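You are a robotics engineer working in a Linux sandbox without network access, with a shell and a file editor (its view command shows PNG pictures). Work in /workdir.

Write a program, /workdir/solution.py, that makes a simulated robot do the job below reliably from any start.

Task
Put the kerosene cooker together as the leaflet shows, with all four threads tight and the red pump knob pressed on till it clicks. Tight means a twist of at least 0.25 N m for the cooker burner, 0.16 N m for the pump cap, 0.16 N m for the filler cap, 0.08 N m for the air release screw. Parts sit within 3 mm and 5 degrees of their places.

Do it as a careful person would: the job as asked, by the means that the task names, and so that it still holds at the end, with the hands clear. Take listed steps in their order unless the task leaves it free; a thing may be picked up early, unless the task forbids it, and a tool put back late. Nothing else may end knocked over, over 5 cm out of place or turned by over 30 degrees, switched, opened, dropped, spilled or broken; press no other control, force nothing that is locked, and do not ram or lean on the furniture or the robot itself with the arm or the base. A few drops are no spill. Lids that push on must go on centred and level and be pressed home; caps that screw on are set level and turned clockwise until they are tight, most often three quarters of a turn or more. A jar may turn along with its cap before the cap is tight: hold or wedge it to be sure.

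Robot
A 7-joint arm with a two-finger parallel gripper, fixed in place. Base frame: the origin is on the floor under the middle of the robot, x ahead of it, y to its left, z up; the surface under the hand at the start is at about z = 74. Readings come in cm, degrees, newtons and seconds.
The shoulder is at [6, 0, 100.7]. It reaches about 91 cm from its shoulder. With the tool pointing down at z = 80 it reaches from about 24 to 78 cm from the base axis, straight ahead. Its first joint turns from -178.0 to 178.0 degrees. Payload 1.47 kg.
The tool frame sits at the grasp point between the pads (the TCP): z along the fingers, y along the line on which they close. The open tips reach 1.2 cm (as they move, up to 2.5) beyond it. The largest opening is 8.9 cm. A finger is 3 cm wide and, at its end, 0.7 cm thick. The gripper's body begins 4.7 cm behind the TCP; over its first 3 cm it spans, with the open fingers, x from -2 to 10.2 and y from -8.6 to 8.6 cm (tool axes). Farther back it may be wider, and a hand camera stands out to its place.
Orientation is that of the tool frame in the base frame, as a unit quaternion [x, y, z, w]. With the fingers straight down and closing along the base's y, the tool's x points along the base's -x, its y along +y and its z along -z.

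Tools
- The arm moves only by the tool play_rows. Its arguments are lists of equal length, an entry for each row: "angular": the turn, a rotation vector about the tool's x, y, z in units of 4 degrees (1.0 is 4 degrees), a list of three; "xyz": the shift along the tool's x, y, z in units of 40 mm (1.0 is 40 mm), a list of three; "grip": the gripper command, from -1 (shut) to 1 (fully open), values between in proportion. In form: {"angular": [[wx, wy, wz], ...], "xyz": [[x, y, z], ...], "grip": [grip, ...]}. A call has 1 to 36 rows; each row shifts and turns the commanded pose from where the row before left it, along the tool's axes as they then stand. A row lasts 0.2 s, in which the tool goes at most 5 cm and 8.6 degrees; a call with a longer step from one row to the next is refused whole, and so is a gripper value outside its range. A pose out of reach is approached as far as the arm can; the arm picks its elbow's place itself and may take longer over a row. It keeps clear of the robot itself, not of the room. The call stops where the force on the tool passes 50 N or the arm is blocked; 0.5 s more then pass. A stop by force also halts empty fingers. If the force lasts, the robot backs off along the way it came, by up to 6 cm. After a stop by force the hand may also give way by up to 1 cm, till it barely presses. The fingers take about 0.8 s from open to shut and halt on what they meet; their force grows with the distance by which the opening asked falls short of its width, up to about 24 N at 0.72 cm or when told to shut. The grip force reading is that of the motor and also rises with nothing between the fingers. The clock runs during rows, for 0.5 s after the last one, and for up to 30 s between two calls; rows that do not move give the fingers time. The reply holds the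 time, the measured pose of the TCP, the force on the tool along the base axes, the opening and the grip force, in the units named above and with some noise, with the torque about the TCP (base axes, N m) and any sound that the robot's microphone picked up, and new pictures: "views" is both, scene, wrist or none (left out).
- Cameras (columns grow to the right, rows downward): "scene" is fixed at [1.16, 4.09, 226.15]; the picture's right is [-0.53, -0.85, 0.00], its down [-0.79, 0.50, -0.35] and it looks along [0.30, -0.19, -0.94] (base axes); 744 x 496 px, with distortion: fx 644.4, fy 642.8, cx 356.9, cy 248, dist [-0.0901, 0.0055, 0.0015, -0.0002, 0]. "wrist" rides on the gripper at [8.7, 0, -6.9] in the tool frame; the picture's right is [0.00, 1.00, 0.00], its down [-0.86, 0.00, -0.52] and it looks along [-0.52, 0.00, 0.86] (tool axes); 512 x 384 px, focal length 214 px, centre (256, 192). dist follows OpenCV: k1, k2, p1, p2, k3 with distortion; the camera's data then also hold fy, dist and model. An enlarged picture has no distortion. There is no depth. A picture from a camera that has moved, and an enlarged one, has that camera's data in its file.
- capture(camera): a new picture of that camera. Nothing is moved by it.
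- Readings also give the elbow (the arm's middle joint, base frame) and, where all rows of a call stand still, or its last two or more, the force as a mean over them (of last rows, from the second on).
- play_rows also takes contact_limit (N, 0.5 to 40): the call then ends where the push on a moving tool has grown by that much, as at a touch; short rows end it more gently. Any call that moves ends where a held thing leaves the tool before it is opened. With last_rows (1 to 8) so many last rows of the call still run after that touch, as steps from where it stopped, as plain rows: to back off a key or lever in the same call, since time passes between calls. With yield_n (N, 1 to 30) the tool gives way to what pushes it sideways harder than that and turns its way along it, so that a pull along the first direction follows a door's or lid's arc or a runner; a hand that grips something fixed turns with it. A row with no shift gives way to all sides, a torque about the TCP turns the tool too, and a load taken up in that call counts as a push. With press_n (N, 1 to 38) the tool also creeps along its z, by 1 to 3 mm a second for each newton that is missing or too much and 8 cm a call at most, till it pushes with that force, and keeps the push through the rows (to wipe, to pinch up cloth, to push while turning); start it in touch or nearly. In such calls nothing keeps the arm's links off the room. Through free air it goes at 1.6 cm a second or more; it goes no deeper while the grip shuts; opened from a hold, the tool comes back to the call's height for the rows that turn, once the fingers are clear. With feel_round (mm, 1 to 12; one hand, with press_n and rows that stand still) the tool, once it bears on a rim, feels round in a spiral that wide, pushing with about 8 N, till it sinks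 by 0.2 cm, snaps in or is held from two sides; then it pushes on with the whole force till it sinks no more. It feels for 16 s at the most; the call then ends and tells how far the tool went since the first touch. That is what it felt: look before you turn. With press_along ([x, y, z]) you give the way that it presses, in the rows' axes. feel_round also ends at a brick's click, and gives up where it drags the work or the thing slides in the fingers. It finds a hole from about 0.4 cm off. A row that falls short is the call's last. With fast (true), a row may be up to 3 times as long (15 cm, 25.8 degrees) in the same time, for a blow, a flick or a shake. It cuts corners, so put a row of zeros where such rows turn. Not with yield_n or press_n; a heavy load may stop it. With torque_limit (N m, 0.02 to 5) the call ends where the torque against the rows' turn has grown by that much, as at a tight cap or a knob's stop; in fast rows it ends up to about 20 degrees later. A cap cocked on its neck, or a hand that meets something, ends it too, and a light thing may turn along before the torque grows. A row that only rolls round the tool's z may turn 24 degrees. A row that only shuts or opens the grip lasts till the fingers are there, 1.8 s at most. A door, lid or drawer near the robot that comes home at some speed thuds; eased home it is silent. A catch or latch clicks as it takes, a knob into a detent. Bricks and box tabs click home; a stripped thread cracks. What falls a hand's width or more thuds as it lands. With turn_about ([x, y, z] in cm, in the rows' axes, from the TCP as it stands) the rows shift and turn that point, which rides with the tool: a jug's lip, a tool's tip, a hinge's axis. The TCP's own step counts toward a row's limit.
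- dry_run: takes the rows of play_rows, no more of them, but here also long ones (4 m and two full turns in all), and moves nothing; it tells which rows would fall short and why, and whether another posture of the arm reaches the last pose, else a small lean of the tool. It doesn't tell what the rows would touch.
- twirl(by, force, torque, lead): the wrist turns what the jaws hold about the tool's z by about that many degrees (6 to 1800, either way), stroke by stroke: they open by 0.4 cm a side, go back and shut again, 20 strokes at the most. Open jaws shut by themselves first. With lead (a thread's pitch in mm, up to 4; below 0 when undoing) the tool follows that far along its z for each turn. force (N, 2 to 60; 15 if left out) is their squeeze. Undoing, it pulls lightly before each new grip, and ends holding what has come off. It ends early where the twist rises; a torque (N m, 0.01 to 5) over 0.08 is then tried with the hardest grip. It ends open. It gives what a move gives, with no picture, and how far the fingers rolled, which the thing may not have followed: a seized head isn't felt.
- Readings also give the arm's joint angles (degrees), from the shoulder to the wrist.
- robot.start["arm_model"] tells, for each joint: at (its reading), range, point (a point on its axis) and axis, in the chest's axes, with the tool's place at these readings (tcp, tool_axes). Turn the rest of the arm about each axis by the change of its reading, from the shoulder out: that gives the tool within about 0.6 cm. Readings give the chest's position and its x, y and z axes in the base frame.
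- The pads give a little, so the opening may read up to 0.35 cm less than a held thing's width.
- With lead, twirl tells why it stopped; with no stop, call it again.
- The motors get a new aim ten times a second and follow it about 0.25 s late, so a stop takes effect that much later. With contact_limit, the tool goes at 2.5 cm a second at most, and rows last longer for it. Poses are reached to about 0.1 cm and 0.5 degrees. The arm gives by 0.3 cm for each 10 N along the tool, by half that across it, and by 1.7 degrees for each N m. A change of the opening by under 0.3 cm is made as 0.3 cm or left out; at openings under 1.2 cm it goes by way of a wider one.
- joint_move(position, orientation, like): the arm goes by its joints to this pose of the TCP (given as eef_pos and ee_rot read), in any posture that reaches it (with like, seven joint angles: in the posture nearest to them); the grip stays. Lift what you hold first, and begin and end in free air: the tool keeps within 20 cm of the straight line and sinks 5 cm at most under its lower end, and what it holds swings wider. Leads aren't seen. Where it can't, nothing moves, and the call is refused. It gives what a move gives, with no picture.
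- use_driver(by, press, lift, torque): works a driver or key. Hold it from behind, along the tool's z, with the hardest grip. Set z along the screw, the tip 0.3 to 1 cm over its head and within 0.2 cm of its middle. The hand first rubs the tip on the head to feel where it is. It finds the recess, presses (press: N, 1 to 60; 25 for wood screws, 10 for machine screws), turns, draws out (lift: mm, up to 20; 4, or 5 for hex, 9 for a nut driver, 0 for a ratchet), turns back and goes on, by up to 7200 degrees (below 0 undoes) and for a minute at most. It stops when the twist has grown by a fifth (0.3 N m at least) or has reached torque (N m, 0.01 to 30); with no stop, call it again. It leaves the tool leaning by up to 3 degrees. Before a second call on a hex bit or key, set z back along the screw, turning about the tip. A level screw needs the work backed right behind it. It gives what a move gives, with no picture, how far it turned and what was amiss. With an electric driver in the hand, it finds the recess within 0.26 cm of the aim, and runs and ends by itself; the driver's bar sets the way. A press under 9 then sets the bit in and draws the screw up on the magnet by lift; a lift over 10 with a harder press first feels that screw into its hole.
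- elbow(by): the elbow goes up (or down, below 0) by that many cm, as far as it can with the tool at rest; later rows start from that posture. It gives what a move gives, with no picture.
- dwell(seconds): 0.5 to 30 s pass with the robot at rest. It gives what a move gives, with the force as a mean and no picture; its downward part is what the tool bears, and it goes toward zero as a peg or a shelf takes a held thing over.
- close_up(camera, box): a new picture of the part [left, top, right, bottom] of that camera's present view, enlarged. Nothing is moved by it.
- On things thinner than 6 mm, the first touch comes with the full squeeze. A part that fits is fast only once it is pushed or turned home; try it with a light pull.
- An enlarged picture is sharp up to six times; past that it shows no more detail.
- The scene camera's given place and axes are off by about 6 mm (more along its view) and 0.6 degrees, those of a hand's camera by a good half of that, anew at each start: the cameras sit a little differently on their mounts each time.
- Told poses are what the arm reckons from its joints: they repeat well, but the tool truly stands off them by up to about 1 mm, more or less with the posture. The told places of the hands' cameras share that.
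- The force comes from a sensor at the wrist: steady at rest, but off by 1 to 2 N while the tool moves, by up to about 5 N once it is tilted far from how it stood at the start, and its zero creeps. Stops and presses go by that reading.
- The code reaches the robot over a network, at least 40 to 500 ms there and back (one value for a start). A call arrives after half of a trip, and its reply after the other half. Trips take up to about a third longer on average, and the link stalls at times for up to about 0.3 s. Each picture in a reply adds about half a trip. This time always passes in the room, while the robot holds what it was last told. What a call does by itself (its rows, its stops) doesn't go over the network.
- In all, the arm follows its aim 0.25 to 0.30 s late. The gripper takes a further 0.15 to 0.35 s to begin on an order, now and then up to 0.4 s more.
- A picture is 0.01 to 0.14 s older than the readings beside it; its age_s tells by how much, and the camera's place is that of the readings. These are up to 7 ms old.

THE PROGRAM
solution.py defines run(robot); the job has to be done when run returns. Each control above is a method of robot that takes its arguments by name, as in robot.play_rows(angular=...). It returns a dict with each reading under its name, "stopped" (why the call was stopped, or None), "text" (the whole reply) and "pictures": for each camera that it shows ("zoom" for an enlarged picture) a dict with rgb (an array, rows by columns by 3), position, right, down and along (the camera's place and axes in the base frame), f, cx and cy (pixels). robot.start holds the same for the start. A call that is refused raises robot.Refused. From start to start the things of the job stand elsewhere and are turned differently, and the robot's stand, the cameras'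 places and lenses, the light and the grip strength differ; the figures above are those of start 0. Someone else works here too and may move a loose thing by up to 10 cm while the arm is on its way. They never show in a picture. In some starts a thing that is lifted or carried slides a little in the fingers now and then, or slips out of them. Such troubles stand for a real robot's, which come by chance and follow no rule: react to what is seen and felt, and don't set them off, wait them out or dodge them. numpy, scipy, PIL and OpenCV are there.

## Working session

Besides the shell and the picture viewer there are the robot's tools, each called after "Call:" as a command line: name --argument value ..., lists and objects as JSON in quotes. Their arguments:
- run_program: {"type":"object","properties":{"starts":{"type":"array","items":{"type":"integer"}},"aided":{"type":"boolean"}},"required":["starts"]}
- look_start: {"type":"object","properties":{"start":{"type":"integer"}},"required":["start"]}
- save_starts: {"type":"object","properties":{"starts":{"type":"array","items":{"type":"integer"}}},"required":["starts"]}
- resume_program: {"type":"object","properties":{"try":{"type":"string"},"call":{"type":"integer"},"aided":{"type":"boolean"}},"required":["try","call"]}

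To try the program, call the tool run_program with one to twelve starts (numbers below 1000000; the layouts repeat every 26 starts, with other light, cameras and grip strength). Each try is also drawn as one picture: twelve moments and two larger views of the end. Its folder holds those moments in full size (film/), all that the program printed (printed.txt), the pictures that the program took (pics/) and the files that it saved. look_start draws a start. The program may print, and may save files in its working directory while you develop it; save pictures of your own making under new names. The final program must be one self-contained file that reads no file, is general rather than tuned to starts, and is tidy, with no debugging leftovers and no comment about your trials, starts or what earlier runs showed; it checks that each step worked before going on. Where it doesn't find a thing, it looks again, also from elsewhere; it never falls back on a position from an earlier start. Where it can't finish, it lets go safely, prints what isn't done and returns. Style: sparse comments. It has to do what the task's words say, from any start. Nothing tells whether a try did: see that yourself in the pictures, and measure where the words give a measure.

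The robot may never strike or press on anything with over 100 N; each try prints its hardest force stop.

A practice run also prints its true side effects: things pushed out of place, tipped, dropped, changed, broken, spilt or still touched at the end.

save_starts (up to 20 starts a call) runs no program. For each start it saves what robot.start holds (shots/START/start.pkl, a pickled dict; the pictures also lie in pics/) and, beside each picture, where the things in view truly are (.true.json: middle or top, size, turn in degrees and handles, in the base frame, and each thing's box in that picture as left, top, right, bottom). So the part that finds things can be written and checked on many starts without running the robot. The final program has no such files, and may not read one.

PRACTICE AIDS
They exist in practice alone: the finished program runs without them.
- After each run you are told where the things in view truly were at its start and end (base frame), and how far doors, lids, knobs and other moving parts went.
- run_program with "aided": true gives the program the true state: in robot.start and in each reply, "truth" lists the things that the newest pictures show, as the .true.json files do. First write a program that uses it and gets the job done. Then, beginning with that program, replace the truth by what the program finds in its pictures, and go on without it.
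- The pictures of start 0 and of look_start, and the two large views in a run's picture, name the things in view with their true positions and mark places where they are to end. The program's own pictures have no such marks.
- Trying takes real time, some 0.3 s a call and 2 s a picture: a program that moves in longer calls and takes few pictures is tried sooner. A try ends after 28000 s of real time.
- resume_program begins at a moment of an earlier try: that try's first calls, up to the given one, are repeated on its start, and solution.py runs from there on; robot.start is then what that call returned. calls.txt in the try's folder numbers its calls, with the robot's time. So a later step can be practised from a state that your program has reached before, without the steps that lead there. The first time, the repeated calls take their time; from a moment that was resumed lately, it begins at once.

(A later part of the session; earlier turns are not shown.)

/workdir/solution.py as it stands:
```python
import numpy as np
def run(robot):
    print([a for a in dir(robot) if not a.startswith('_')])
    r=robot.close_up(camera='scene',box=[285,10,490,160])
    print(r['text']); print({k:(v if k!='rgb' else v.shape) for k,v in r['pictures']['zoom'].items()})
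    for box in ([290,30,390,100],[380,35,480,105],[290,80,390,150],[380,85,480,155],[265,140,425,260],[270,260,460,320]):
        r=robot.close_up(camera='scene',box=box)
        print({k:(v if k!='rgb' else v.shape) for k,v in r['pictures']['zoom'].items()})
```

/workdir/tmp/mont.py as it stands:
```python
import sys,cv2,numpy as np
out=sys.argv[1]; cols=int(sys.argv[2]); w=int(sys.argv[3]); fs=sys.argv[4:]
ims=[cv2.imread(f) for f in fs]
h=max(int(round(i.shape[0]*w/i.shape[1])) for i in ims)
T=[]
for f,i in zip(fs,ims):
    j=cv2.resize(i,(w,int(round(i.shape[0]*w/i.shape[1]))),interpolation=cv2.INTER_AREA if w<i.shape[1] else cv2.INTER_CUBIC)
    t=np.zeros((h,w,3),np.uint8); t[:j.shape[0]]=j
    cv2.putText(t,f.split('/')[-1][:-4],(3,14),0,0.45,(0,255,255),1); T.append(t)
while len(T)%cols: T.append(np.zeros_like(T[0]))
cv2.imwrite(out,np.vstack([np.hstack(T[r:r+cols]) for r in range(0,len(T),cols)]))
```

View /workdir/tmp/a.png

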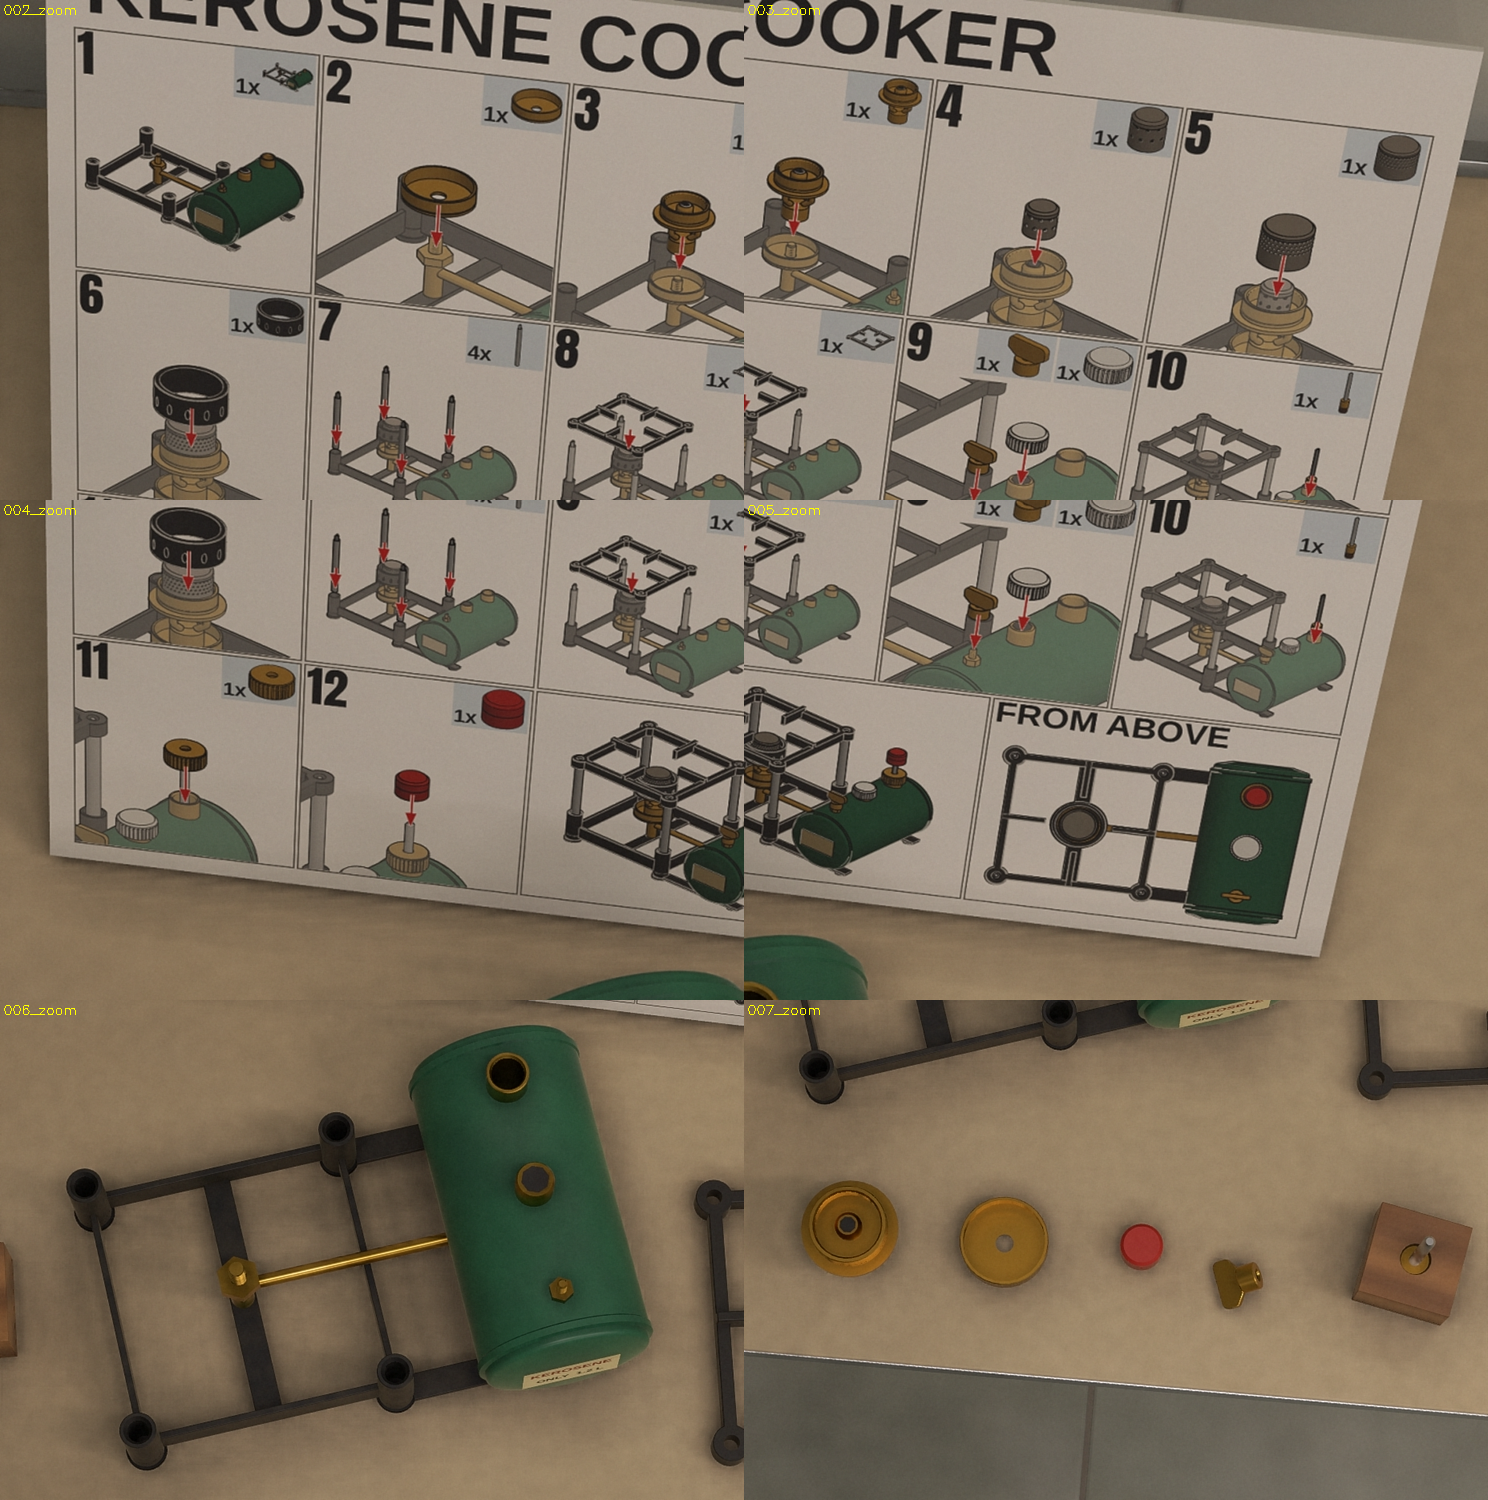

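```bash
cd /workdir
cat > tmp/base.py <<'E'
import numpy as np, pickle, time
from scipy.spatial.transform import Rotation as Rot
def down(yaw):
    # tool x (camera side) points along yaw
    c,s=np.cos(np.radians(yaw)),np.sin(np.radians(yaw))
    return np.array([[c,s,0],[s,-c,0],[0,0,-1.]]).T
class Arm:
    def __init__(s,robot):
        s.r=robot; s.last=robot.start; s.g=1.0; s.log=[]
    @property
    def p(s): return np.array(s.last['eef_pos'],float)
    @property
    def R(s): return Rot.from_quat(s.last['ee_rot']).as_matrix()
    def rows(s,p,R,step=4.0,turn=8.0):
        p0,R0=s.p,s.R
        rv=Rot.from_matrix(R0.T@R).as_rotvec()
        n=int(max(1,np.ceil(np.linalg.norm(p-p0)/step),np.ceil(np.degrees(np.linalg.norm(rv))/turn)))
        A=[];X=[]
        for i in range(n):
            Ri=R0@Rot.from_rotvec(rv*i/n).as_matrix()
            X.append((Ri.T@(p-p0)/n/4).tolist());A.append((np.degrees(rv)/n/4).tolist())
        return A,X
    def go(s,p,R=None,step=4.0,**k):
        R=s.R if R is None else R
        A,X=s.rows(np.array(p,float),R,step)
        while A:
            s.last=s.r.play_rows(angular=A[:36],xyz=X[:36],grip=[s.g]*len(A[:36]),**k)
            A,X=A[36:],X[36:]
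        e=np.degrees(Rot.from_matrix(s.R.T@R).magnitude())
        print('go',np.round(p,2),'err',np.round(s.p-p,2),round(e,2),s.last['stopped'],s.last['joint angles'],s.last['clock'])
        return s.last
    def grip(s,g):
        s.g=g; s.last=s.r.play_rows(angular=[[0,0,0]],xyz=[[0,0,0]],grip=[g]); print('grip',g,s.last['opening'],s.last['finger_force'],s.last['clock'])
    def zoom(s,P,rad,tag=''):
        c=s.p+s.R@np.array([8.7,0,-6.9]); ax=s.R@np.array([[0,1,0],[-.856,0,-.518],[-.518,0,.856]]).T
        q=ax.T@(np.array(P)-c); u,v=256+213.8*q[0]/q[2],192+213.8*q[1]/q[2]; h=213.8*rad/q[2]
        box=[max(0,u-h*4/3),max(0,v-h),min(512,u+h*4/3),min(384,v+h)]
        r=s.r.close_up(camera='wrist',box=[int(round(b)) for b in box])
        z=r['pictures']['zoom']; s.log.append((tag,s.p,s.R,z))
        return z
E
cat tmp/base.py > solution.py; cat >> solution.py <<'E'
def run(robot):
    a=Arm(robot)
    T={t['name']:t for t in robot.start['truth']}
    print(robot.start['truth'])
    r=a.go([60,-4,110],down(180)); print(r['text'])
    r=a.go([60,-4,110],down(180),views='both'); print(r['text']); print(r.keys())
    r=robot.close_up(camera='wrist',box=[0,0,512,384]); print(r['text'],r.keys(),{k:(v if k!='rgb' else v.shape) for k,v in r['pictures']['zoom'].items()})
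    r=robot.close_up(camera='wrist',box=[200,100,300,300]); print(r['text'],r.keys(),{k:(v if k!='rgb' else v.shape) for k,v in r['pictures']['zoom'].items()})
    r=robot.close_up(camera='wrist',box=[200.5,100.5,230.5,120.5]); print(r['text'],r.keys(),{k:(v if k!='rgb' else v.shape) for k,v in r['pictures']['zoom'].items()})
    for n in ['cooker burner','spirit cup','pump knob','air release screw','pump plunger','pump cap','inner burner cap','wind ring']:
        c=np.array(T[n]['centre'])
        a.go([c[0]+2,c[1],95],down(180))
        a.go([c[0]+2,c[1],88],down(180))
        a.zoom(c,4.5 if n in('cooker burner','spirit cup','wind ring') else 6.5 if n=='pump plunger' else 2.5,n)
        a.go([c[0]+2,c[1],95],down(180))
    for g in (0.5,0,-0.5,-0.8,-1,1): 
        a.grip(g)
        if g in(0,-1): robot.capture(camera='wrist')
    r=robot.dry_run(angular=[[0,0,0]],xyz=[[-20,0,0]],grip=[1]); print(r)
    r=robot.dry_run(angular=[[0,0,45]],xyz=[[0,0,0]],grip=[1]); print(r)
    pickle.dump(a.log,open('log.pkl','wb'))
E
```

```text
(no output)
```

Call:
run_program --starts '[1]' --aided true

```text
start 1: the program ran to its end; ended at 45 s after 47 calls; force stops 0; side effects: none; picture: runs/005_start1/film.png
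truly, at the start (base frame, cm): kerosene cooker body middle [68.4, -3.7, 80.1], turned -72.0 degrees; spirit cup middle [47.8, -4.6, 74.7], turned -156.0 degrees; inner burner cap middle [50.1, 17.2, 75.2], turned 4.0 degrees; outer burner cap middle [84.3, 25.6, 75.6], turned -160.0 degrees; wind ring middle [47.3, 42.5, 75.3], turned -120.0 degrees; cooker leg middle [61.7, 34.5, 81.6], turned -80.0 degrees; cooker leg middle [62.6, 29.2, 81.6], turned -80.0 degrees; cooker leg middle [63.5, 23.9, 81.6], turned -80.0 degrees; cooker leg middle [64.3, 18.7, 81.6], turned -80.0 degrees; pan support middle [68.3, -33.0, 75.0], turned -83.0 degrees; pump plunger middle [48.4, -29.2, 79.5], turned -102.0 degrees; cooker burner middle [47.3, 4.5, 76.9], turned -155.0 degrees; pump cap middle [49.6, -46.9, 74.7], turned 13.0 degrees; pump knob middle [48.2, -12.9, 75.0], turned -160.0 degrees; filler cap middle [70.9, -51.3, 74.8], turned 133.0 degrees; air release screw middle [46.7, -19.0, 74.7], turned -161.0 degrees
truly, at the end (base frame, cm): kerosene cooker body middle [68.4, -3.7, 80.1], turned -72.0 degrees; spirit cup middle [47.8, -4.6, 74.7], turned -156.0 degrees; inner burner cap middle [50.1, 17.2, 75.2], turned 4.0 degrees; outer burner cap middle [84.3, 25.6, 75.6], turned -160.0 degrees; wind ring middle [47.3, 42.5, 75.3], turned -120.0 degrees; cooker leg middle [61.7, 34.5, 81.6], turned -80.0 degrees; cooker leg middle [62.6, 29.2, 81.6], turned -80.0 degrees; cooker leg middle [63.5, 23.9, 81.6], turned -80.0 degrees; cooker leg middle [64.3, 18.7, 81.6], turned -80.0 degrees; pan support middle [68.3, -33.0, 75.0], turned -83.0 degrees; pump plunger middle [48.4, -29.2, 79.5], turned -102.0 degrees; cooker burner middle [47.3, 4.5, 76.9],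 turned -155.0 degrees; pump cap middle [49.6, -46.9, 74.7], turned 13.0 degrees; pump knob middle [48.2, -12.9, 75.0], turned -160.0 degrees; filler cap middle [70.9, -51.3, 74.8], turned 133.0 degrees; air release screw middle [46.7, -19.0, 74.7], turned -161.0 degrees
7, 2.6], 'yaw': -161.0, 'tilt': 112, 'foot_top_z': [73.4, 76.0]}, {'name': 'wooden leg holder', 'centre': [63.0, 26.6, 75.8], 'size': [21.0, 6.0, 3.6], 'yaw': -80.0, 'tilt': 0, 'foot_top_z': [74.0, 77.6]}], 'pictures': {}}
{'stopped': None, 'text': 'every row is in reach', 'every row is in reach': '', 'truth': [{'name': 'kerosene cooker body', 'centre': [68.4, -3.7, 80.1], 'size': [30.9, 19.4, 12.2], 'yaw': -72.0, 'tilt': 0, 'foot_top_z': [74.0, 86.2]}, {'name': 'inner burner cap', 'centre': [50.1, 17.2, 75.2], 'size': [2.4, 2.4, 2.5], 'yaw': 4.0, 'tilt': 0, 'foot_top_z': [74.0, 76.5]}, {'name': 'outer burner cap', 'centre': [84.3, 25.6, 75.6], 'size': [3.8, 3.8, 3.2], 'yaw': -160.0, 'tilt': 0, 'foot_top_z': [74.0, 77.2]}, {'name': 'wind ring', 'centre': [47.3, 42.5, 75.3], 'size': [5.6, 5.5, 2.6], 'yaw': -120.0, 'tilt': 0, 'foot_top_z': [74.0, 76.6]}, {'name': 'cooker leg', 'centre': [61.7, 34.5, 81.6], 'size': [1.2, 1.2, 14.1], 'yaw': -80.0, 'tilt': 0, 'foot_top_z': [74.6, 88.7]}, {'name': 'cooker leg', 'centre': [62.6, 29.2, 81.6], 'size': [1.2, 1.2, 14.1], 'yaw': -80.0, 'tilt': 0, 'foot_top_z': [74.6, 88.7]}, {'name': 'cooker leg', 'centre': [63.5, 23.9, 81.6], 'size': [1.2, 1.2, 14.1], 'yaw': -80.0, 'tilt': 0, 'foot_top_z': [74.6, 88.7]}, {'name': 'cooker leg', 'centre': [64.3, 18.7, 81.6], 'size': [1.2, 1.2, 14.1], 'yaw': -80.0, 'tilt': 0, 'foot_top_z': [74.6, 88.7]}, {'name': 'pan support', 'centre': [68.3, -33.0, 75.0], 'size': [17.2, 17.1, 2.0], 'yaw': -83.0, 'tilt': 0, 'foot_top_z': [74.0, 76.0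]}, {'name': 'pump plunger', 'centre': [48.4, -29.2, 79.5], 'size': [1.7, 1.7, 9.8], 'yaw': -102.0, 'tilt': 0, 'foot_top_z': [74.6, 84.4]}, {'name': 'cooker burner', 'centre': [47.3, 4.5, 76.9], 'size': [5.8, 5.8, 5.8], 'yaw': -155.0, 'tilt': 0, 'foot_top_z': [74.0, 79.8]}, {'name': 'pump cap', 'centre': [49.6, -46.9, 74.7], 'size': [3.2, 3.2, 1.5], 'yaw': 13.0, 'tilt': 0, 'foot_top_z': [74.0, 75.5]}, {'name': 'pump knob', 'centre': [48.2, -12.9, 75.0], 'size': [2.6, 2.6, 1.9], 'yaw': -160.0, 'tilt': 0, 'foot_top_z': [74.0, 75.9]}, {'name': 'filler cap', 'centre': [70.9, -51.3, 74.8], 'size': [3.2, 3.2, 1.6], 'yaw': 133.0, 'tilt': 0, 'foot_top_z': [74.0, 75.6]}, {'name': 'air release screw', 'centre': [46.7, -19.0, 74.7], 'size': [3.0, 1.7, 2.6], 'yaw': -161.0, 'tilt': 112, 'foot_top_z': [73.4, 76.0]}, {'name': 'wooden leg holder', 'centre': [63.0, 26.6, 75.8], 'size': [21.0, 6.0, 3.6], 'yaw': -80.0, 'tilt': 0, 'foot_top_z': [74.0, 77.6]}], 'pictures': {}}
```

```bash
cd /workdir; ls runs/*5*/ runs/*5*/pics
```

```text
runs/005_start1/:
calls.txt
film
film.png
log.pkl
pics
printed.txt
solution.py

runs/005_start1/pics:
000_scene.json
000_scene.png
000_wrist.json
000_wrist.png
002_scene.json
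002_scene.png
002_wrist.json
002_wrist.png
003_zoom.json
003_zoom.png
004_zoom.json
004_zoom.png
005_zoom.json
005_zoom.png
008_zoom.json
008_zoom.png
013_zoom.json
013_zoom.png
017_zoom.json
017_zoom.png
022_zoom.json
022_zoom.png
027_zoom.json
027_zoom.png
031_zoom.json
031_zoom.png
036_zoom.json
036_zoom.png
041_zoom.json
041_zoom.png
045_wrist.json
045_wrist.png
050_wrist.json
050_wrist.png
```

```bash
cd /workdir; cut -c1-330 runs/005_start1/printed.txt; cd runs/005_start1/pics; python3 /workdir/tmp/mont.py /workdir/tmp/a.png 3 600 008_zoom.png 013_zoom.png 017_zoom.png 022_zoom.png 027_zoom.png 031_zoom.png 036_zoom.png 041_zoom.png 002_wrist.png 045_wrist.png 050_wrist.png 002_scene.png
```

```text
[{'name': 'kerosene cooker body', 'centre': [68.4, -3.7, 80.1], 'size': [30.9, 19.4, 12.2], 'yaw': -72.0, 'tilt': 0, 'foot_top_z': [74.0, 86.2]}, {'name': 'spirit cup', 'centre': [47.8, -4.6, 74.7], 'size': [5.4, 5.4, 1.4], 'yaw': -156.0, 'tilt': 0, 'foot_top_z': [74.0, 75.4]}, {'name': 'inner burner cap', 'centre': [50.1, 17.2,
go [ 60  -4 110] err [-0.04  0.12 -0.03] 0.11 None [-42.1, 18.8, 48.5, 77.7, -14.0, 89.7, -175.2] 3.3
clock: 3.3
eef_pos: [59.96, -3.88, 109.97]
ee_rot: [-0.001, 1.0, 0.0, 0.0]
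wrist_force: [0.0, -0.2, 0.3]
moment: [0.04, 0.0, -0.01]
opening: 8.87
finger_force: 0.0
joint angles: [-42.1, 18.8, 48.5, 77.7, -14.0, 89.7, -175.2]
elbow: [18.1, -5.61, 127.3]
joints allow a turn about the tool's z of: [360.0, 0.0]
chest position: [-0.02, -0.0, 100.7]
chest axes: [[1.0, 0.0, 0.0], [0.0, 1.0, 0.0], [0.0, 0.0, 1.0]]
go [ 60  -4 110] err [-0.02 -0.12  0.07] 0.11 None [-42.2, 18.9, 48.4, 77.3, -14.0, 89.9, -175.4] 4.9
clock: 4.9
eef_pos: [59.98, -4.12, 110.07]
ee_rot: [-0.001, 1.0, 0.0, 0.0]
wrist_force: [-0.3, 0.1, 0.0]
moment: [-0.02, -0.05, -0.01]
opening: 8.87
finger_force: 0.1
joint angles: [-42.2, 18.9, 48.4, 77.3, -14.0, 89.9, -175.4]
elbow: [18.1, -5.71, 127.31]
joints allow a turn about the tool's z of: [360.0, 0.0]
chest position: [-0.02, -0.0, 100.7]
chest axes: [[1.0, 0.0, 0.0], [0.0, 1.0, 0.0], [0.0, 0.0, 1.0]]
dict_keys(['stopped', 'text', 'clock', 'eef_pos', 'ee_rot', 'wrist_force', 'moment', 'opening', 'finger_force', 'joint angles', 'elbow', "joints allow a turn about the tool's z of", 'chest position', 'chest axes', 'truth', 'pictures'])
1.00 times; it has an f, cx and cy of its own dict_keys(['stopped', 'text', '1.00 times; it has an f, cx and cy of its own', 'truth', 'pictures']) {'position': array([ 51.35,  -4.17, 117.07]), 'right': array([0.e+00, 1.e+00, 1.e-04]), 'down': array([ 8.56e-01, -1.00e-04,  5.17e-01]), 'along': array([ 5.17e-01,  1.00e-04, -8.56e-
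1.92 times; it has an f, cx and cy of its own dict_keys(['stopped', 'text', '1.92 times; it has an f, cx and cy of its own', 'truth', 'pictures']) {'position': array([ 51.37,  -4.15, 117.06]), 'right': array([1.e-04, 1.e+00, 3.e-04]), 'down': array([ 8.56e-01, -2.00e-04,  5.17e-01]), 'along': array([ 5.17e-01,  2.00e-04, -8.56e-
16.00 times; it has an f, cx and cy of its own dict_keys(['stopped', 'text', '16.00 times; it has an f, cx and cy of its own', 'truth', 'pictures']) {'position': array([ 51.38,  -4.14, 117.06]), 'right': array([-0.e+00,  1.e+00,  4.e-04]), 'down': array([ 8.56e-01, -1.00e-04,  5.17e-01]), 'along': array([ 5.17e-01,  3.00e-04, -8
go [49.3  4.5 95. ] err [ 0.03  0.03 -0.06] 0.16 None [-101.3, 15.4, 111.6, 125.3, -16.4, 61.4, -161.0] 7.4
go [49.3  4.5 88. ] err [-0.07  0.01 -0.01] 0.53 None [-81.5, 13.3, 89.2, 131.4, -17.6, 50.0, -160.3] 8.4
go [49.3  4.5 95. ] err [0.02 0.02 0.06] 0.46 None [-95.8, 21.3, 107.9, 125.3, -22.9, 63.0, -156.0] 9.6
go [49.8 -4.6 95. ] err [ 0.06 -0.06 -0.03] 0.56 None [-99.6, 28.0, 102.3, 123.0, -29.5, 66.6, -163.1] 10.8
go [49.8 -4.6 88. ] err [ 0.    0.01 -0.03] 0.28 None [-90.4, 27.4, 89.2, 129.0, -34.0, 55.8, -160.7] 11.8
go [49.8 -4.6 95. ] err [-0.01  0.03 -0.01] 0.56 None [-100.3, 27.6, 103.2, 123.5, -29.8, 66.2, -162.3] 13.0
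go [ 50.2 -12.9  95. ] err [ 0.03 -0.04 -0.05] 0.28 None [-99.8, 37.2, 97.1, 118.0, -38.8, 72.1, -167.0] 14.2
go [ 50.2 -12.9  88. ] err [-0.04  0.01  0.04] 0.26 None [-94.8, 38.9, 87.5, 123.5, -44.6, 63.2, -164.0] 15.4
go [ 50.2 -12.9  95. ] err [-0.03 -0.01 -0.02] 0.49 None [-100.5, 37.3, 97.7, 118.5, -39.2, 71.7, -166.7] 16.5
go [ 48.7 -19.   95. ] err [-0.01  0.04  0.04] 0.41 None [-104.2, 42.6, 97.1, 115.8, -43.8, 76.0, -171.6] 17.6
go [ 48.7 -19.   88. ] err [ 0.05  0.06 -0.07] 0.16 None [-100.6, 44.9, 88.2, 121.4, -50.0, 67.3, -168.4] 18.6
go [ 48.7 -19.   95. ] err [-0.08 -0.11  0.04] 0.43 None [-105.0, 42.3, 97.5, 116.4, -43.9, 75.4, -171.3] 19.8
go [ 50.4 -29.2  95. ] err [ 0.03  0.07 -0.07] 0.5 None [-96.4, 61.2, 96.1, 99.1, -60.3, 91.1, -175.4] 21.0
go [ 50.4 -29.2  88. ] err [ 0.01 -0.06  0.  ] 0.28 None [-97.4, 64.6, 90.1, 105.2, -65.5, 83.4, -173.4] 22.0
go [ 50.4 -29.2  95. ] err [0.01 0.03 0.05] 0.23 None [-96.8, 61.6, 96.8, 99.6, -61.0, 91.1, -175.1] 23.4
go [ 51.6 -46.9  95. ] err [-0.9  13.35  0.07] 0.0 None [-87.2, 88.0, 116.7, 90.8, -87.4, 116.6, -175.3] 24.5
go [ 51.6 -46.9  88. ] err [-0.84 13.32  6.99] 0.16 None [-86.1, 89.7, 118.3, 90.5, -89.3, 118.4, -175.5] 25.3
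go [ 51.6 -46.9  95. ] err [-8.500e-01  1.331e+01 -1.000e-02] 0.16 None [-86.2, 89.7, 118.3, 90.5, -89.3, 118.4, -175.5] 26.3
go [52.1 17.2 95. ] err [ 0.16  0.1  -0.08] 0.38 None [-43.0, 82.3, 112.6, 106.6, -75.5, 109.3, -112.4] 29.5
go [52.1 17.2 88. ] err [-0.13  0.04 -0.06] 0.49 None [-46.5, 88.3, 106.4, 113.6, -81.8, 103.9, -111.7] 30.5
go [52.1 17.2 95. ] err [ 0.14 -0.07  0.07] 0.16 None [-43.4, 82.3, 112.8, 106.8, -75.5, 109.3, -112.6] 31.7
go [49.3 42.5 95. ] err [ 0.06 -0.11 -0.03] 0.43 None [-1.5, 75.1, 102.1, 76.9, -77.5, 104.9, -101.0] 33.7
go [49.3 42.5 88. ] err [-0.09  0.11  0.03] 0.34 None [-4.2, 80.8, 98.3, 83.6, -81.4, 99.1, -99.1] 34.8
go [49.3 42.5 95. ] err [-0.01  0.05 -0.01] 0.66 None [-1.7, 75.1, 102.3, 77.7, -77.8, 104.5, -101.3] 35.9
grip 0.5 6.67 0.1 37.2
grip 0 4.5 0.0 38.6
grip -0.5 2.2 0.1 40.0
grip -0.8 0.81 0.0 41.2
grip -1 0.0 21.8 42.4
grip 1 8.87 0.0 44.4
{'stopped': None, 'text': 'would fall short: row 1 (row 1: the arm is stretched; short by 68.2 cm and 0.0 degrees; no clear posture reaches the last pose from here)', 'would fall short': 'row 1 (row 1: the arm is stretched; short by 68.2 cm and 0.0 degrees; no clear posture reaches the last pose from here)', 'truth': [{'name': '
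{'stopped': None, 'text': 'every row is in reach', 'every row is in reach': '', 'truth': [{'name': 'kerosene cooker body', 'centre': [68.4, -3.7, 80.1], 'size': [30.9, 19.4, 12.2], 'yaw': -72.0, 'tilt': 0, 'foot_top_z': [74.0, 86.2]}, {'name': 'inner burner cap', 'centre': [50.1, 17.2, 75.2], 'size': [2.4, 2.4, 2.5], 'yaw': 4.0,
```

View /workdir/tmp/a.png

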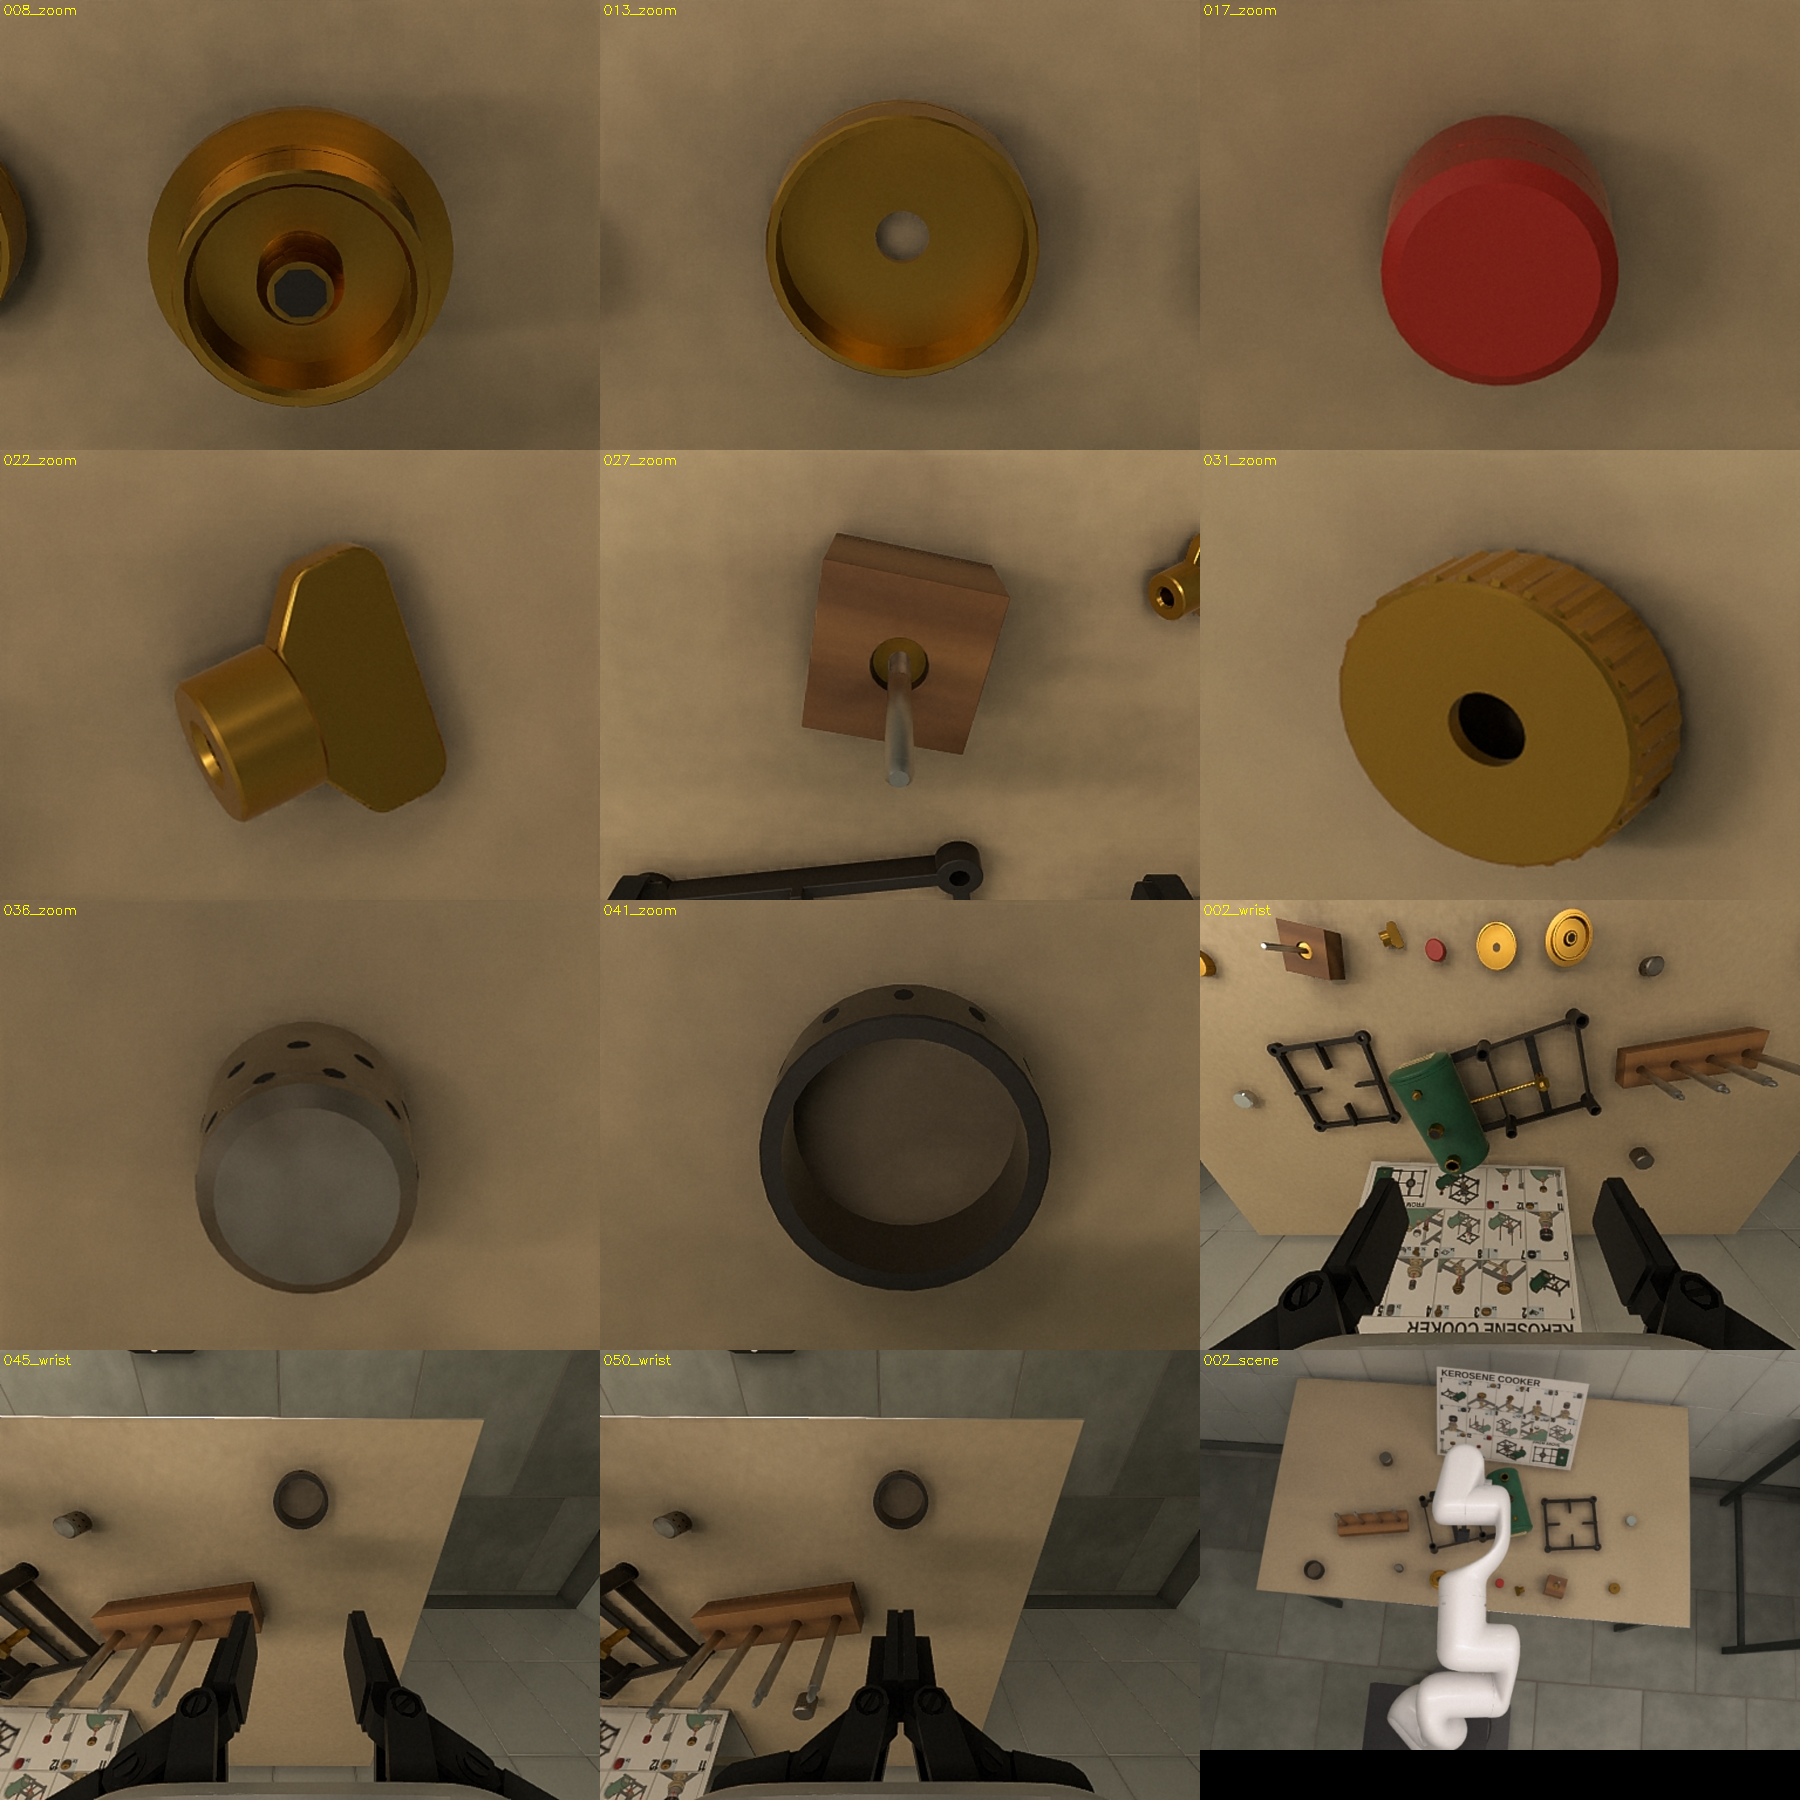

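```bash
cd /workdir; cat > tmp/kin.py <<'E'
import numpy as np
from scipy.spatial.transform import Rotation as Rot
def rodr(a,t):
    K=np.array([[0,-a[2],a[1]],[a[2],0,-a[0]],[-a[1],a[0],0]]); return np.eye(3)+np.sin(t)*K+(1-np.cos(t))*K@K
class Kin:
    def __init__(s,start):
        m=start['arm_model']; A=np.array(start['chest axes']).T; o=np.array(start['chest position'])
        s.q0=np.radians(m['at']); s.lim=np.radians(m['range'])
        s.pt=np.array(m['point'])@A.T+o; s.ax=np.array(m['axis'])@A.T; s.ax/=np.linalg.norm(s.ax,axis=1)[:,None]
        s.tcp=A@m['tcp']+o; s.R0=Rot.from_matrix(A@np.array(m['tool_axes']).T).as_matrix()
    def fk(s,q):
        R=np.eye(3);t=np.zeros(3);P=[];W=[]
        for i in range(7):
            P.append(R@s.pt[i]+t);W.append(R@s.ax[i])
            Q=rodr(s.ax[i],q[i]-s.q0[i]); t=t+R@(s.pt[i]-Q@s.pt[i]); R=R@Q
        return R@s.tcp+t,R@s.R0,np.array(P),np.array(W)
    def ik(s,p,R,q=None,margin=4):
        az=np.arctan2(p[1]-s.pt[0][1],p[0]-s.pt[0][0])
        pref=np.array([az,0.3,0,1.5,0,1.2,0])
        if q is None:
            q=pref.copy(); _,Rq,_,_=s.fk(q); x=Rq.T@R[:,0]; q[6]=np.arctan2(x[1],x[0])
        lo,hi=s.lim[:,0]+np.radians(margin),s.lim[:,1]-np.radians(margin); lo=lo.copy(); lo[3]=np.radians(0)
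        for it in range(60):
            t,Rq,P,W=s.fk(q)
            e=np.r_[p-t,20*Rot.from_matrix(R@Rq.T).as_rotvec()]
            J=np.vstack([np.cross(W,t-P).T,20*W.T])
            w=np.array([0,0,1,0,.5,0,0])*(1.0 if it<30 else 0.0)
            dq=np.linalg.solve(J.T@J+np.diag(w**2)+0.5*np.eye(7),J.T@e-w**2*q)
            dq*=min(1,0.3/(np.abs(dq).max()+1e-9)); q=np.clip(q+dq,lo,hi)
            if it>=30 and np.linalg.norm(e)<0.01: return q
        return None
E
cat > tmp/reach.py <<'E'
import sys; sys.path.insert(0,'tmp')
from kin import *; from base import down
import pickle,json
d=pickle.load(open('shots/1/start.pkl','rb')); k=Kin(d)
t,R,P,W=k.fk(np.zeros(7)); print(np.round(t,2),np.round(R,2),np.round(P,2),np.round(W,2))
for z in (75,80,85,90,95,100,105,110,115,120):
    out=[]
    for lean in (0,10,20,30,40):
        R=Rot.from_euler('y',-lean,degrees=True).as_matrix()@down(0)
        r=60
        while k.ik(np.array([6+r,0,z]),R) is not None: r+=0.5
        out.append(r-0.5)
    r=40
    while r>5 and k.ik(np.array([6+r,0,z]),down(0)) is not None: r-=1
    print(z,out,'min',r+1)
for r in (66,68,70,71,72): print(r,np.round(np.degrees(k.ik(np.array([6+r,0,80]),down(0))),1))
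for s in range(26):
    T={}
    for c in ('scene','wrist'):
        for t in json.load(open(f'shots/{s}/pics/000_{c}.true.json'))['things']: T[(t['name'],tuple(t['centre']))]=t
    b=[t for t in T.values() if 'body' in t['name']][0]; Rb=Rot.from_euler('z',b['yaw'],degrees=True).as_matrix()
    f=lambda x,y: np.hypot(*((Rb@[x,y,0]+b['centre'])[:2]-[6,0]))
    print(s,'riser %.0f'%f(-6.8,0),'sock',[round(f(x,y)) for x in(-14.3,.7) for y in(-7.5,7.5)],'tank',[round(f(10.5,y)) for y in(-6,0,6)],[(t['name'],round(np.hypot(t['centre'][0]-6,t['centre'][1]))) for t in T.values() if not 27<np.hypot(t['centre'][0]-6,t['centre'][1])<68])
E
python3 tmp/reach.py
```

```text
[ -4.13   0.   188.93] [[-1.  0. -0.]
 [-0. -1.  0.]
 [-0.  0.  1.]] [[ 5.9800e+00  0.0000e+00  1.0070e+02]
 [ 5.9800e+00  0.0000e+00  1.0070e+02]
 [ 5.9800e+00  1.0000e-02  1.3000e+02]
 [ 1.1230e+01  1.0000e-02  1.3000e+02]
 [ 3.4700e+00  1.0000e-02  1.6425e+02]
 [ 3.4700e+00  1.0000e-02  1.6425e+02]
 [-4.1300e+00  0.0000e+00  1.7395e+02]] [[ 0.  0.  1.]
 [-0.  1.  0.]
 [-0.  0.  1.]
 [-0.  1. -0.]
 [-0.  0.  1.]
 [-0.  1. -0.]
 [-0.  0.  1.]]
75 [72.0, 76.5, 80.0, 83.0, 85.0] min 23
80 [72.0, 76.5, 80.0, 83.5, 86.0] min 23
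85 [71.5, 76.0, 80.0, 83.5, 86.5] min 21
90 [70.5, 75.0, 79.5, 83.0, 86.0] min 15
95 [69.5, 74.0, 78.5, 82.5, 86.0] min 6
100 [67.5, 72.5, 77.0, 81.5, 85.0] min 6
105 [65.5, 70.5, 75.0, 79.5, 83.5] min 6
110 [62.5, 68.0, 73.0, 77.5, 82.0] min 6
115 [59.5, 64.5, 70.0, 75.0, 80.0] min 6
120 [59.5, 60.5, 66.5, 72.0, 77.0] min 6
66 [-0.  48.1  0.  74.1  0.  57.8 -0. ]
68 [-0.  53.1  0.  65.2  0.  61.7 -0. ]
70 [-0.  59.4  0.  53.8  0.  66.7 -0. ]
71 [-0.  63.6  0.  46.3  0.  70.1 -0. ]
72 [-0.  70.   0.  34.6  0.  75.4 -0. ]
0 riser 42 sock [35, 35, 50, 50] tank [59, 59, 59] [('outer burner cap', 83), ('wind ring', 72), ('pan support', 71)]
1 riser 60 sock [51, 66, 56, 70] tank [62, 67, 72] [('outer burner cap', 82), ('pan support', 71), ('filler cap', 83)]
2 riser 54 sock [48, 62, 46, 61] tank [49, 55, 61] [('cooker leg', 71), ('pan support', 76)]
3 riser 47 sock [44, 57, 38, 53] tank [38, 44, 50] [('spirit cup', 78), ('outer burner cap', 73), ('cooker leg', 71), ('cooker leg', 68)]
4 riser 43 sock [36, 51, 36, 51] tank [40, 46, 51] [('cooker burner', 69)]
5 riser 57 sock [64, 50, 65, 51] tank [66, 61, 55] [('inner burner cap', 71), ('cooker burner', 75)]
6 riser 41 sock [32, 47, 37, 50] tank [43, 48, 53] [('spirit cup', 25)]
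7 riser 63 sock [72, 69, 58, 54] tank [48, 46, 45] [('spirit cup', 84), ('inner burner cap', 78), ('cooker leg', 69), ('pan support', 80), ('pump cap', 69)]
8 riser 43 sock [36, 51, 36, 51] tank [41, 46, 52] [('spirit cup', 25), ('inner burner cap', 26)]
9 riser 55 sock [50, 64, 47, 62] tank [49, 55, 61] [('cooker leg', 72), ('cooker leg', 71), ('cooker leg', 70), ('cooker leg', 70)]
10 riser 57 sock [52, 66, 49, 64] tank [51, 57, 63] [('cooker leg', 71), ('cooker leg', 68), ('cooker burner', 72)]
11 riser 60 sock [56, 70, 51, 65] tank [51, 57, 63] [('wind ring', 75), ('cooker leg', 72), ('cooker leg', 69)]
12 riser 49 sock [43, 58, 41, 56] tank [43, 49, 55] [('pan support', 70)]
13 riser 39 sock [31, 34, 46, 48] tank [56, 56, 57] [('outer burner cap', 82)]
14 riser 60 sock [68, 67, 53, 52] tank [43, 42, 42] [('wind ring', 68)]
15 riser 52 sock [60, 45, 61, 46] tank [62, 56, 50] [('cooker burner', 69)]
16 riser 47 sock [42, 38, 56, 53] tank [65, 64, 63] [('wind ring', 70), ('pan support', 71), ('pump cap', 81)]
17 riser 53 sock [60, 45, 61, 47] tank [62, 57, 51] [('outer burner cap', 77), ('wind ring', 75)]
18 riser 60 sock [54, 68, 53, 68] tank [56, 62, 68] [('inner burner cap', 75), ('cooker leg', 72), ('cooker leg', 70), ('pan support', 76)]
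19 riser 48 sock [47, 58, 38, 52] tank [36, 42, 48] [('outer burner cap', 25), ('cooker burner', 76), ('pump cap', 26)]
20 riser 52 sock [46, 44, 60, 59] tank [70, 69, 69] [('pan support', 73), ('pump cap', 82), ('pump knob', 72)]
21 riser 45 sock [37, 40, 52, 54] tank [62, 63, 63] [('spirit cup', 69), ('inner burner cap', 84), ('cooker leg', 71), ('cooker leg', 69)]
22 riser 57 sock [53, 67, 48, 63] tank [49, 55, 61] [('spirit cup', 68), ('inner burner cap', 70), ('pan support', 69)]
23 riser 46 sock [38, 40, 53, 54] tank [63, 63, 64] []
24 riser 64 sock [74, 61, 67, 53] tank [63, 57, 52] [('inner burner cap', 78), ('wind ring', 70), ('pan support', 76)]
25 riser 39 sock [31, 36, 45, 49] tank [55, 56, 58] [('outer burner cap', 78), ('wind ring', 70), ('cooker leg', 71)]
```

```bash
cd /workdir; cat >> tmp/base.py <<'E'
def lean(R,a):
    # positive: camera side up
    return R@Rot.from_euler('y',a,degrees=True).as_matrix()
def jm(a,k,p,R,quiet=True):
    p=np.array(p,float); q=k.ik(p,R)
    if q is None: print('no ik',p); return False
    try: a.last=a.r.joint_move(position=p.tolist(),orientation=Rot.from_matrix(R).as_quat().tolist(),like=np.degrees(q).tolist())
    except a.r.Refused as e: print('refused',e); return False
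    if not quiet: print('jm',np.round(p,1),np.round(a.p-p,2),np.round(np.degrees(q)),a.last['joint angles'],a.last['clock'],a.last['stopped'])
    return True
E
cat tmp/kin.py tmp/base.py > solution.py; cat >> solution.py <<'E'
def run(robot):
    a=Arm(robot); k=Kin(robot.start)
    T={t['name']:t for t in robot.start['truth']}
    print(lean(down(0),20)[:,2])
    jm(a,k,[50,0,108],down(0),False); print(a.last['text'])
    def st(tag): print(tag,a.last['clock'],a.last['eef_pos'],np.round(np.degrees(Rot.from_matrix(a.R@down(0).T).as_rotvec()),2),a.last['wrist_force'])
    for i in range(3): a.last=robot.dwell(seconds=0.5); st('dwell')
    for d in ([0.1,0,0],[0.1,0,0],[0,0,0],[-0.1,0,0],[-0.03,0,0],[-0.03,0,0],[0,0.05,0],[0,0.05,0],[0,-0.05,0],[0,-0.05,0],[0,3,0],[0,0,0],[0,0,3],[0,0,0]):
        a.last=robot.play_rows(angular=[[0,0,0]],xyz=[[x/4 for x in d]],grip=[1]); st(str(d))
        a.last=robot.dwell(seconds=0.5); st('   dwell')
    b=T['kerosene cooker body']; Rb=Rot.from_euler('z',b['yaw'],degrees=True).as_matrix(); o=np.array([*b['centre'][:2],74])
    F={'riser':[-6.8,0,6],'s0':[-14.3,-7.5,4],'s1':[-14.3,7.5,4],'s2':[.7,-7.5,4],'s3':[.7,7.5,4],'valve':[10.3,-6,11.5],'fill':[10.3,0,11.5],'pump':[10.3,6,11.5]}
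    for yaw,p in ((0,[44,0,96]),(90,[45,0,96]),(-90,[45,0,96]),(150,[42,0,96]),(-150,[55,4,96]),(0,[54,-8,96]),(90,[50,-12,96]),(-90,[45,14,96])):
        jm(a,k,p,down(yaw),False); a.last=robot.dwell(seconds=1)
        r=robot.close_up(camera='wrist',box=[0,0,512,384]); a.log.append(('all',a.p,a.R,r['pictures']['zoom']))
        for n,f in F.items():
            try: a.zoom(o+Rb@f,2.6,n)
            except Exception as e: print(n,e)
    pickle.dump(a.log,open('log.pkl','wb'))
E

```

```text
(no output)
```

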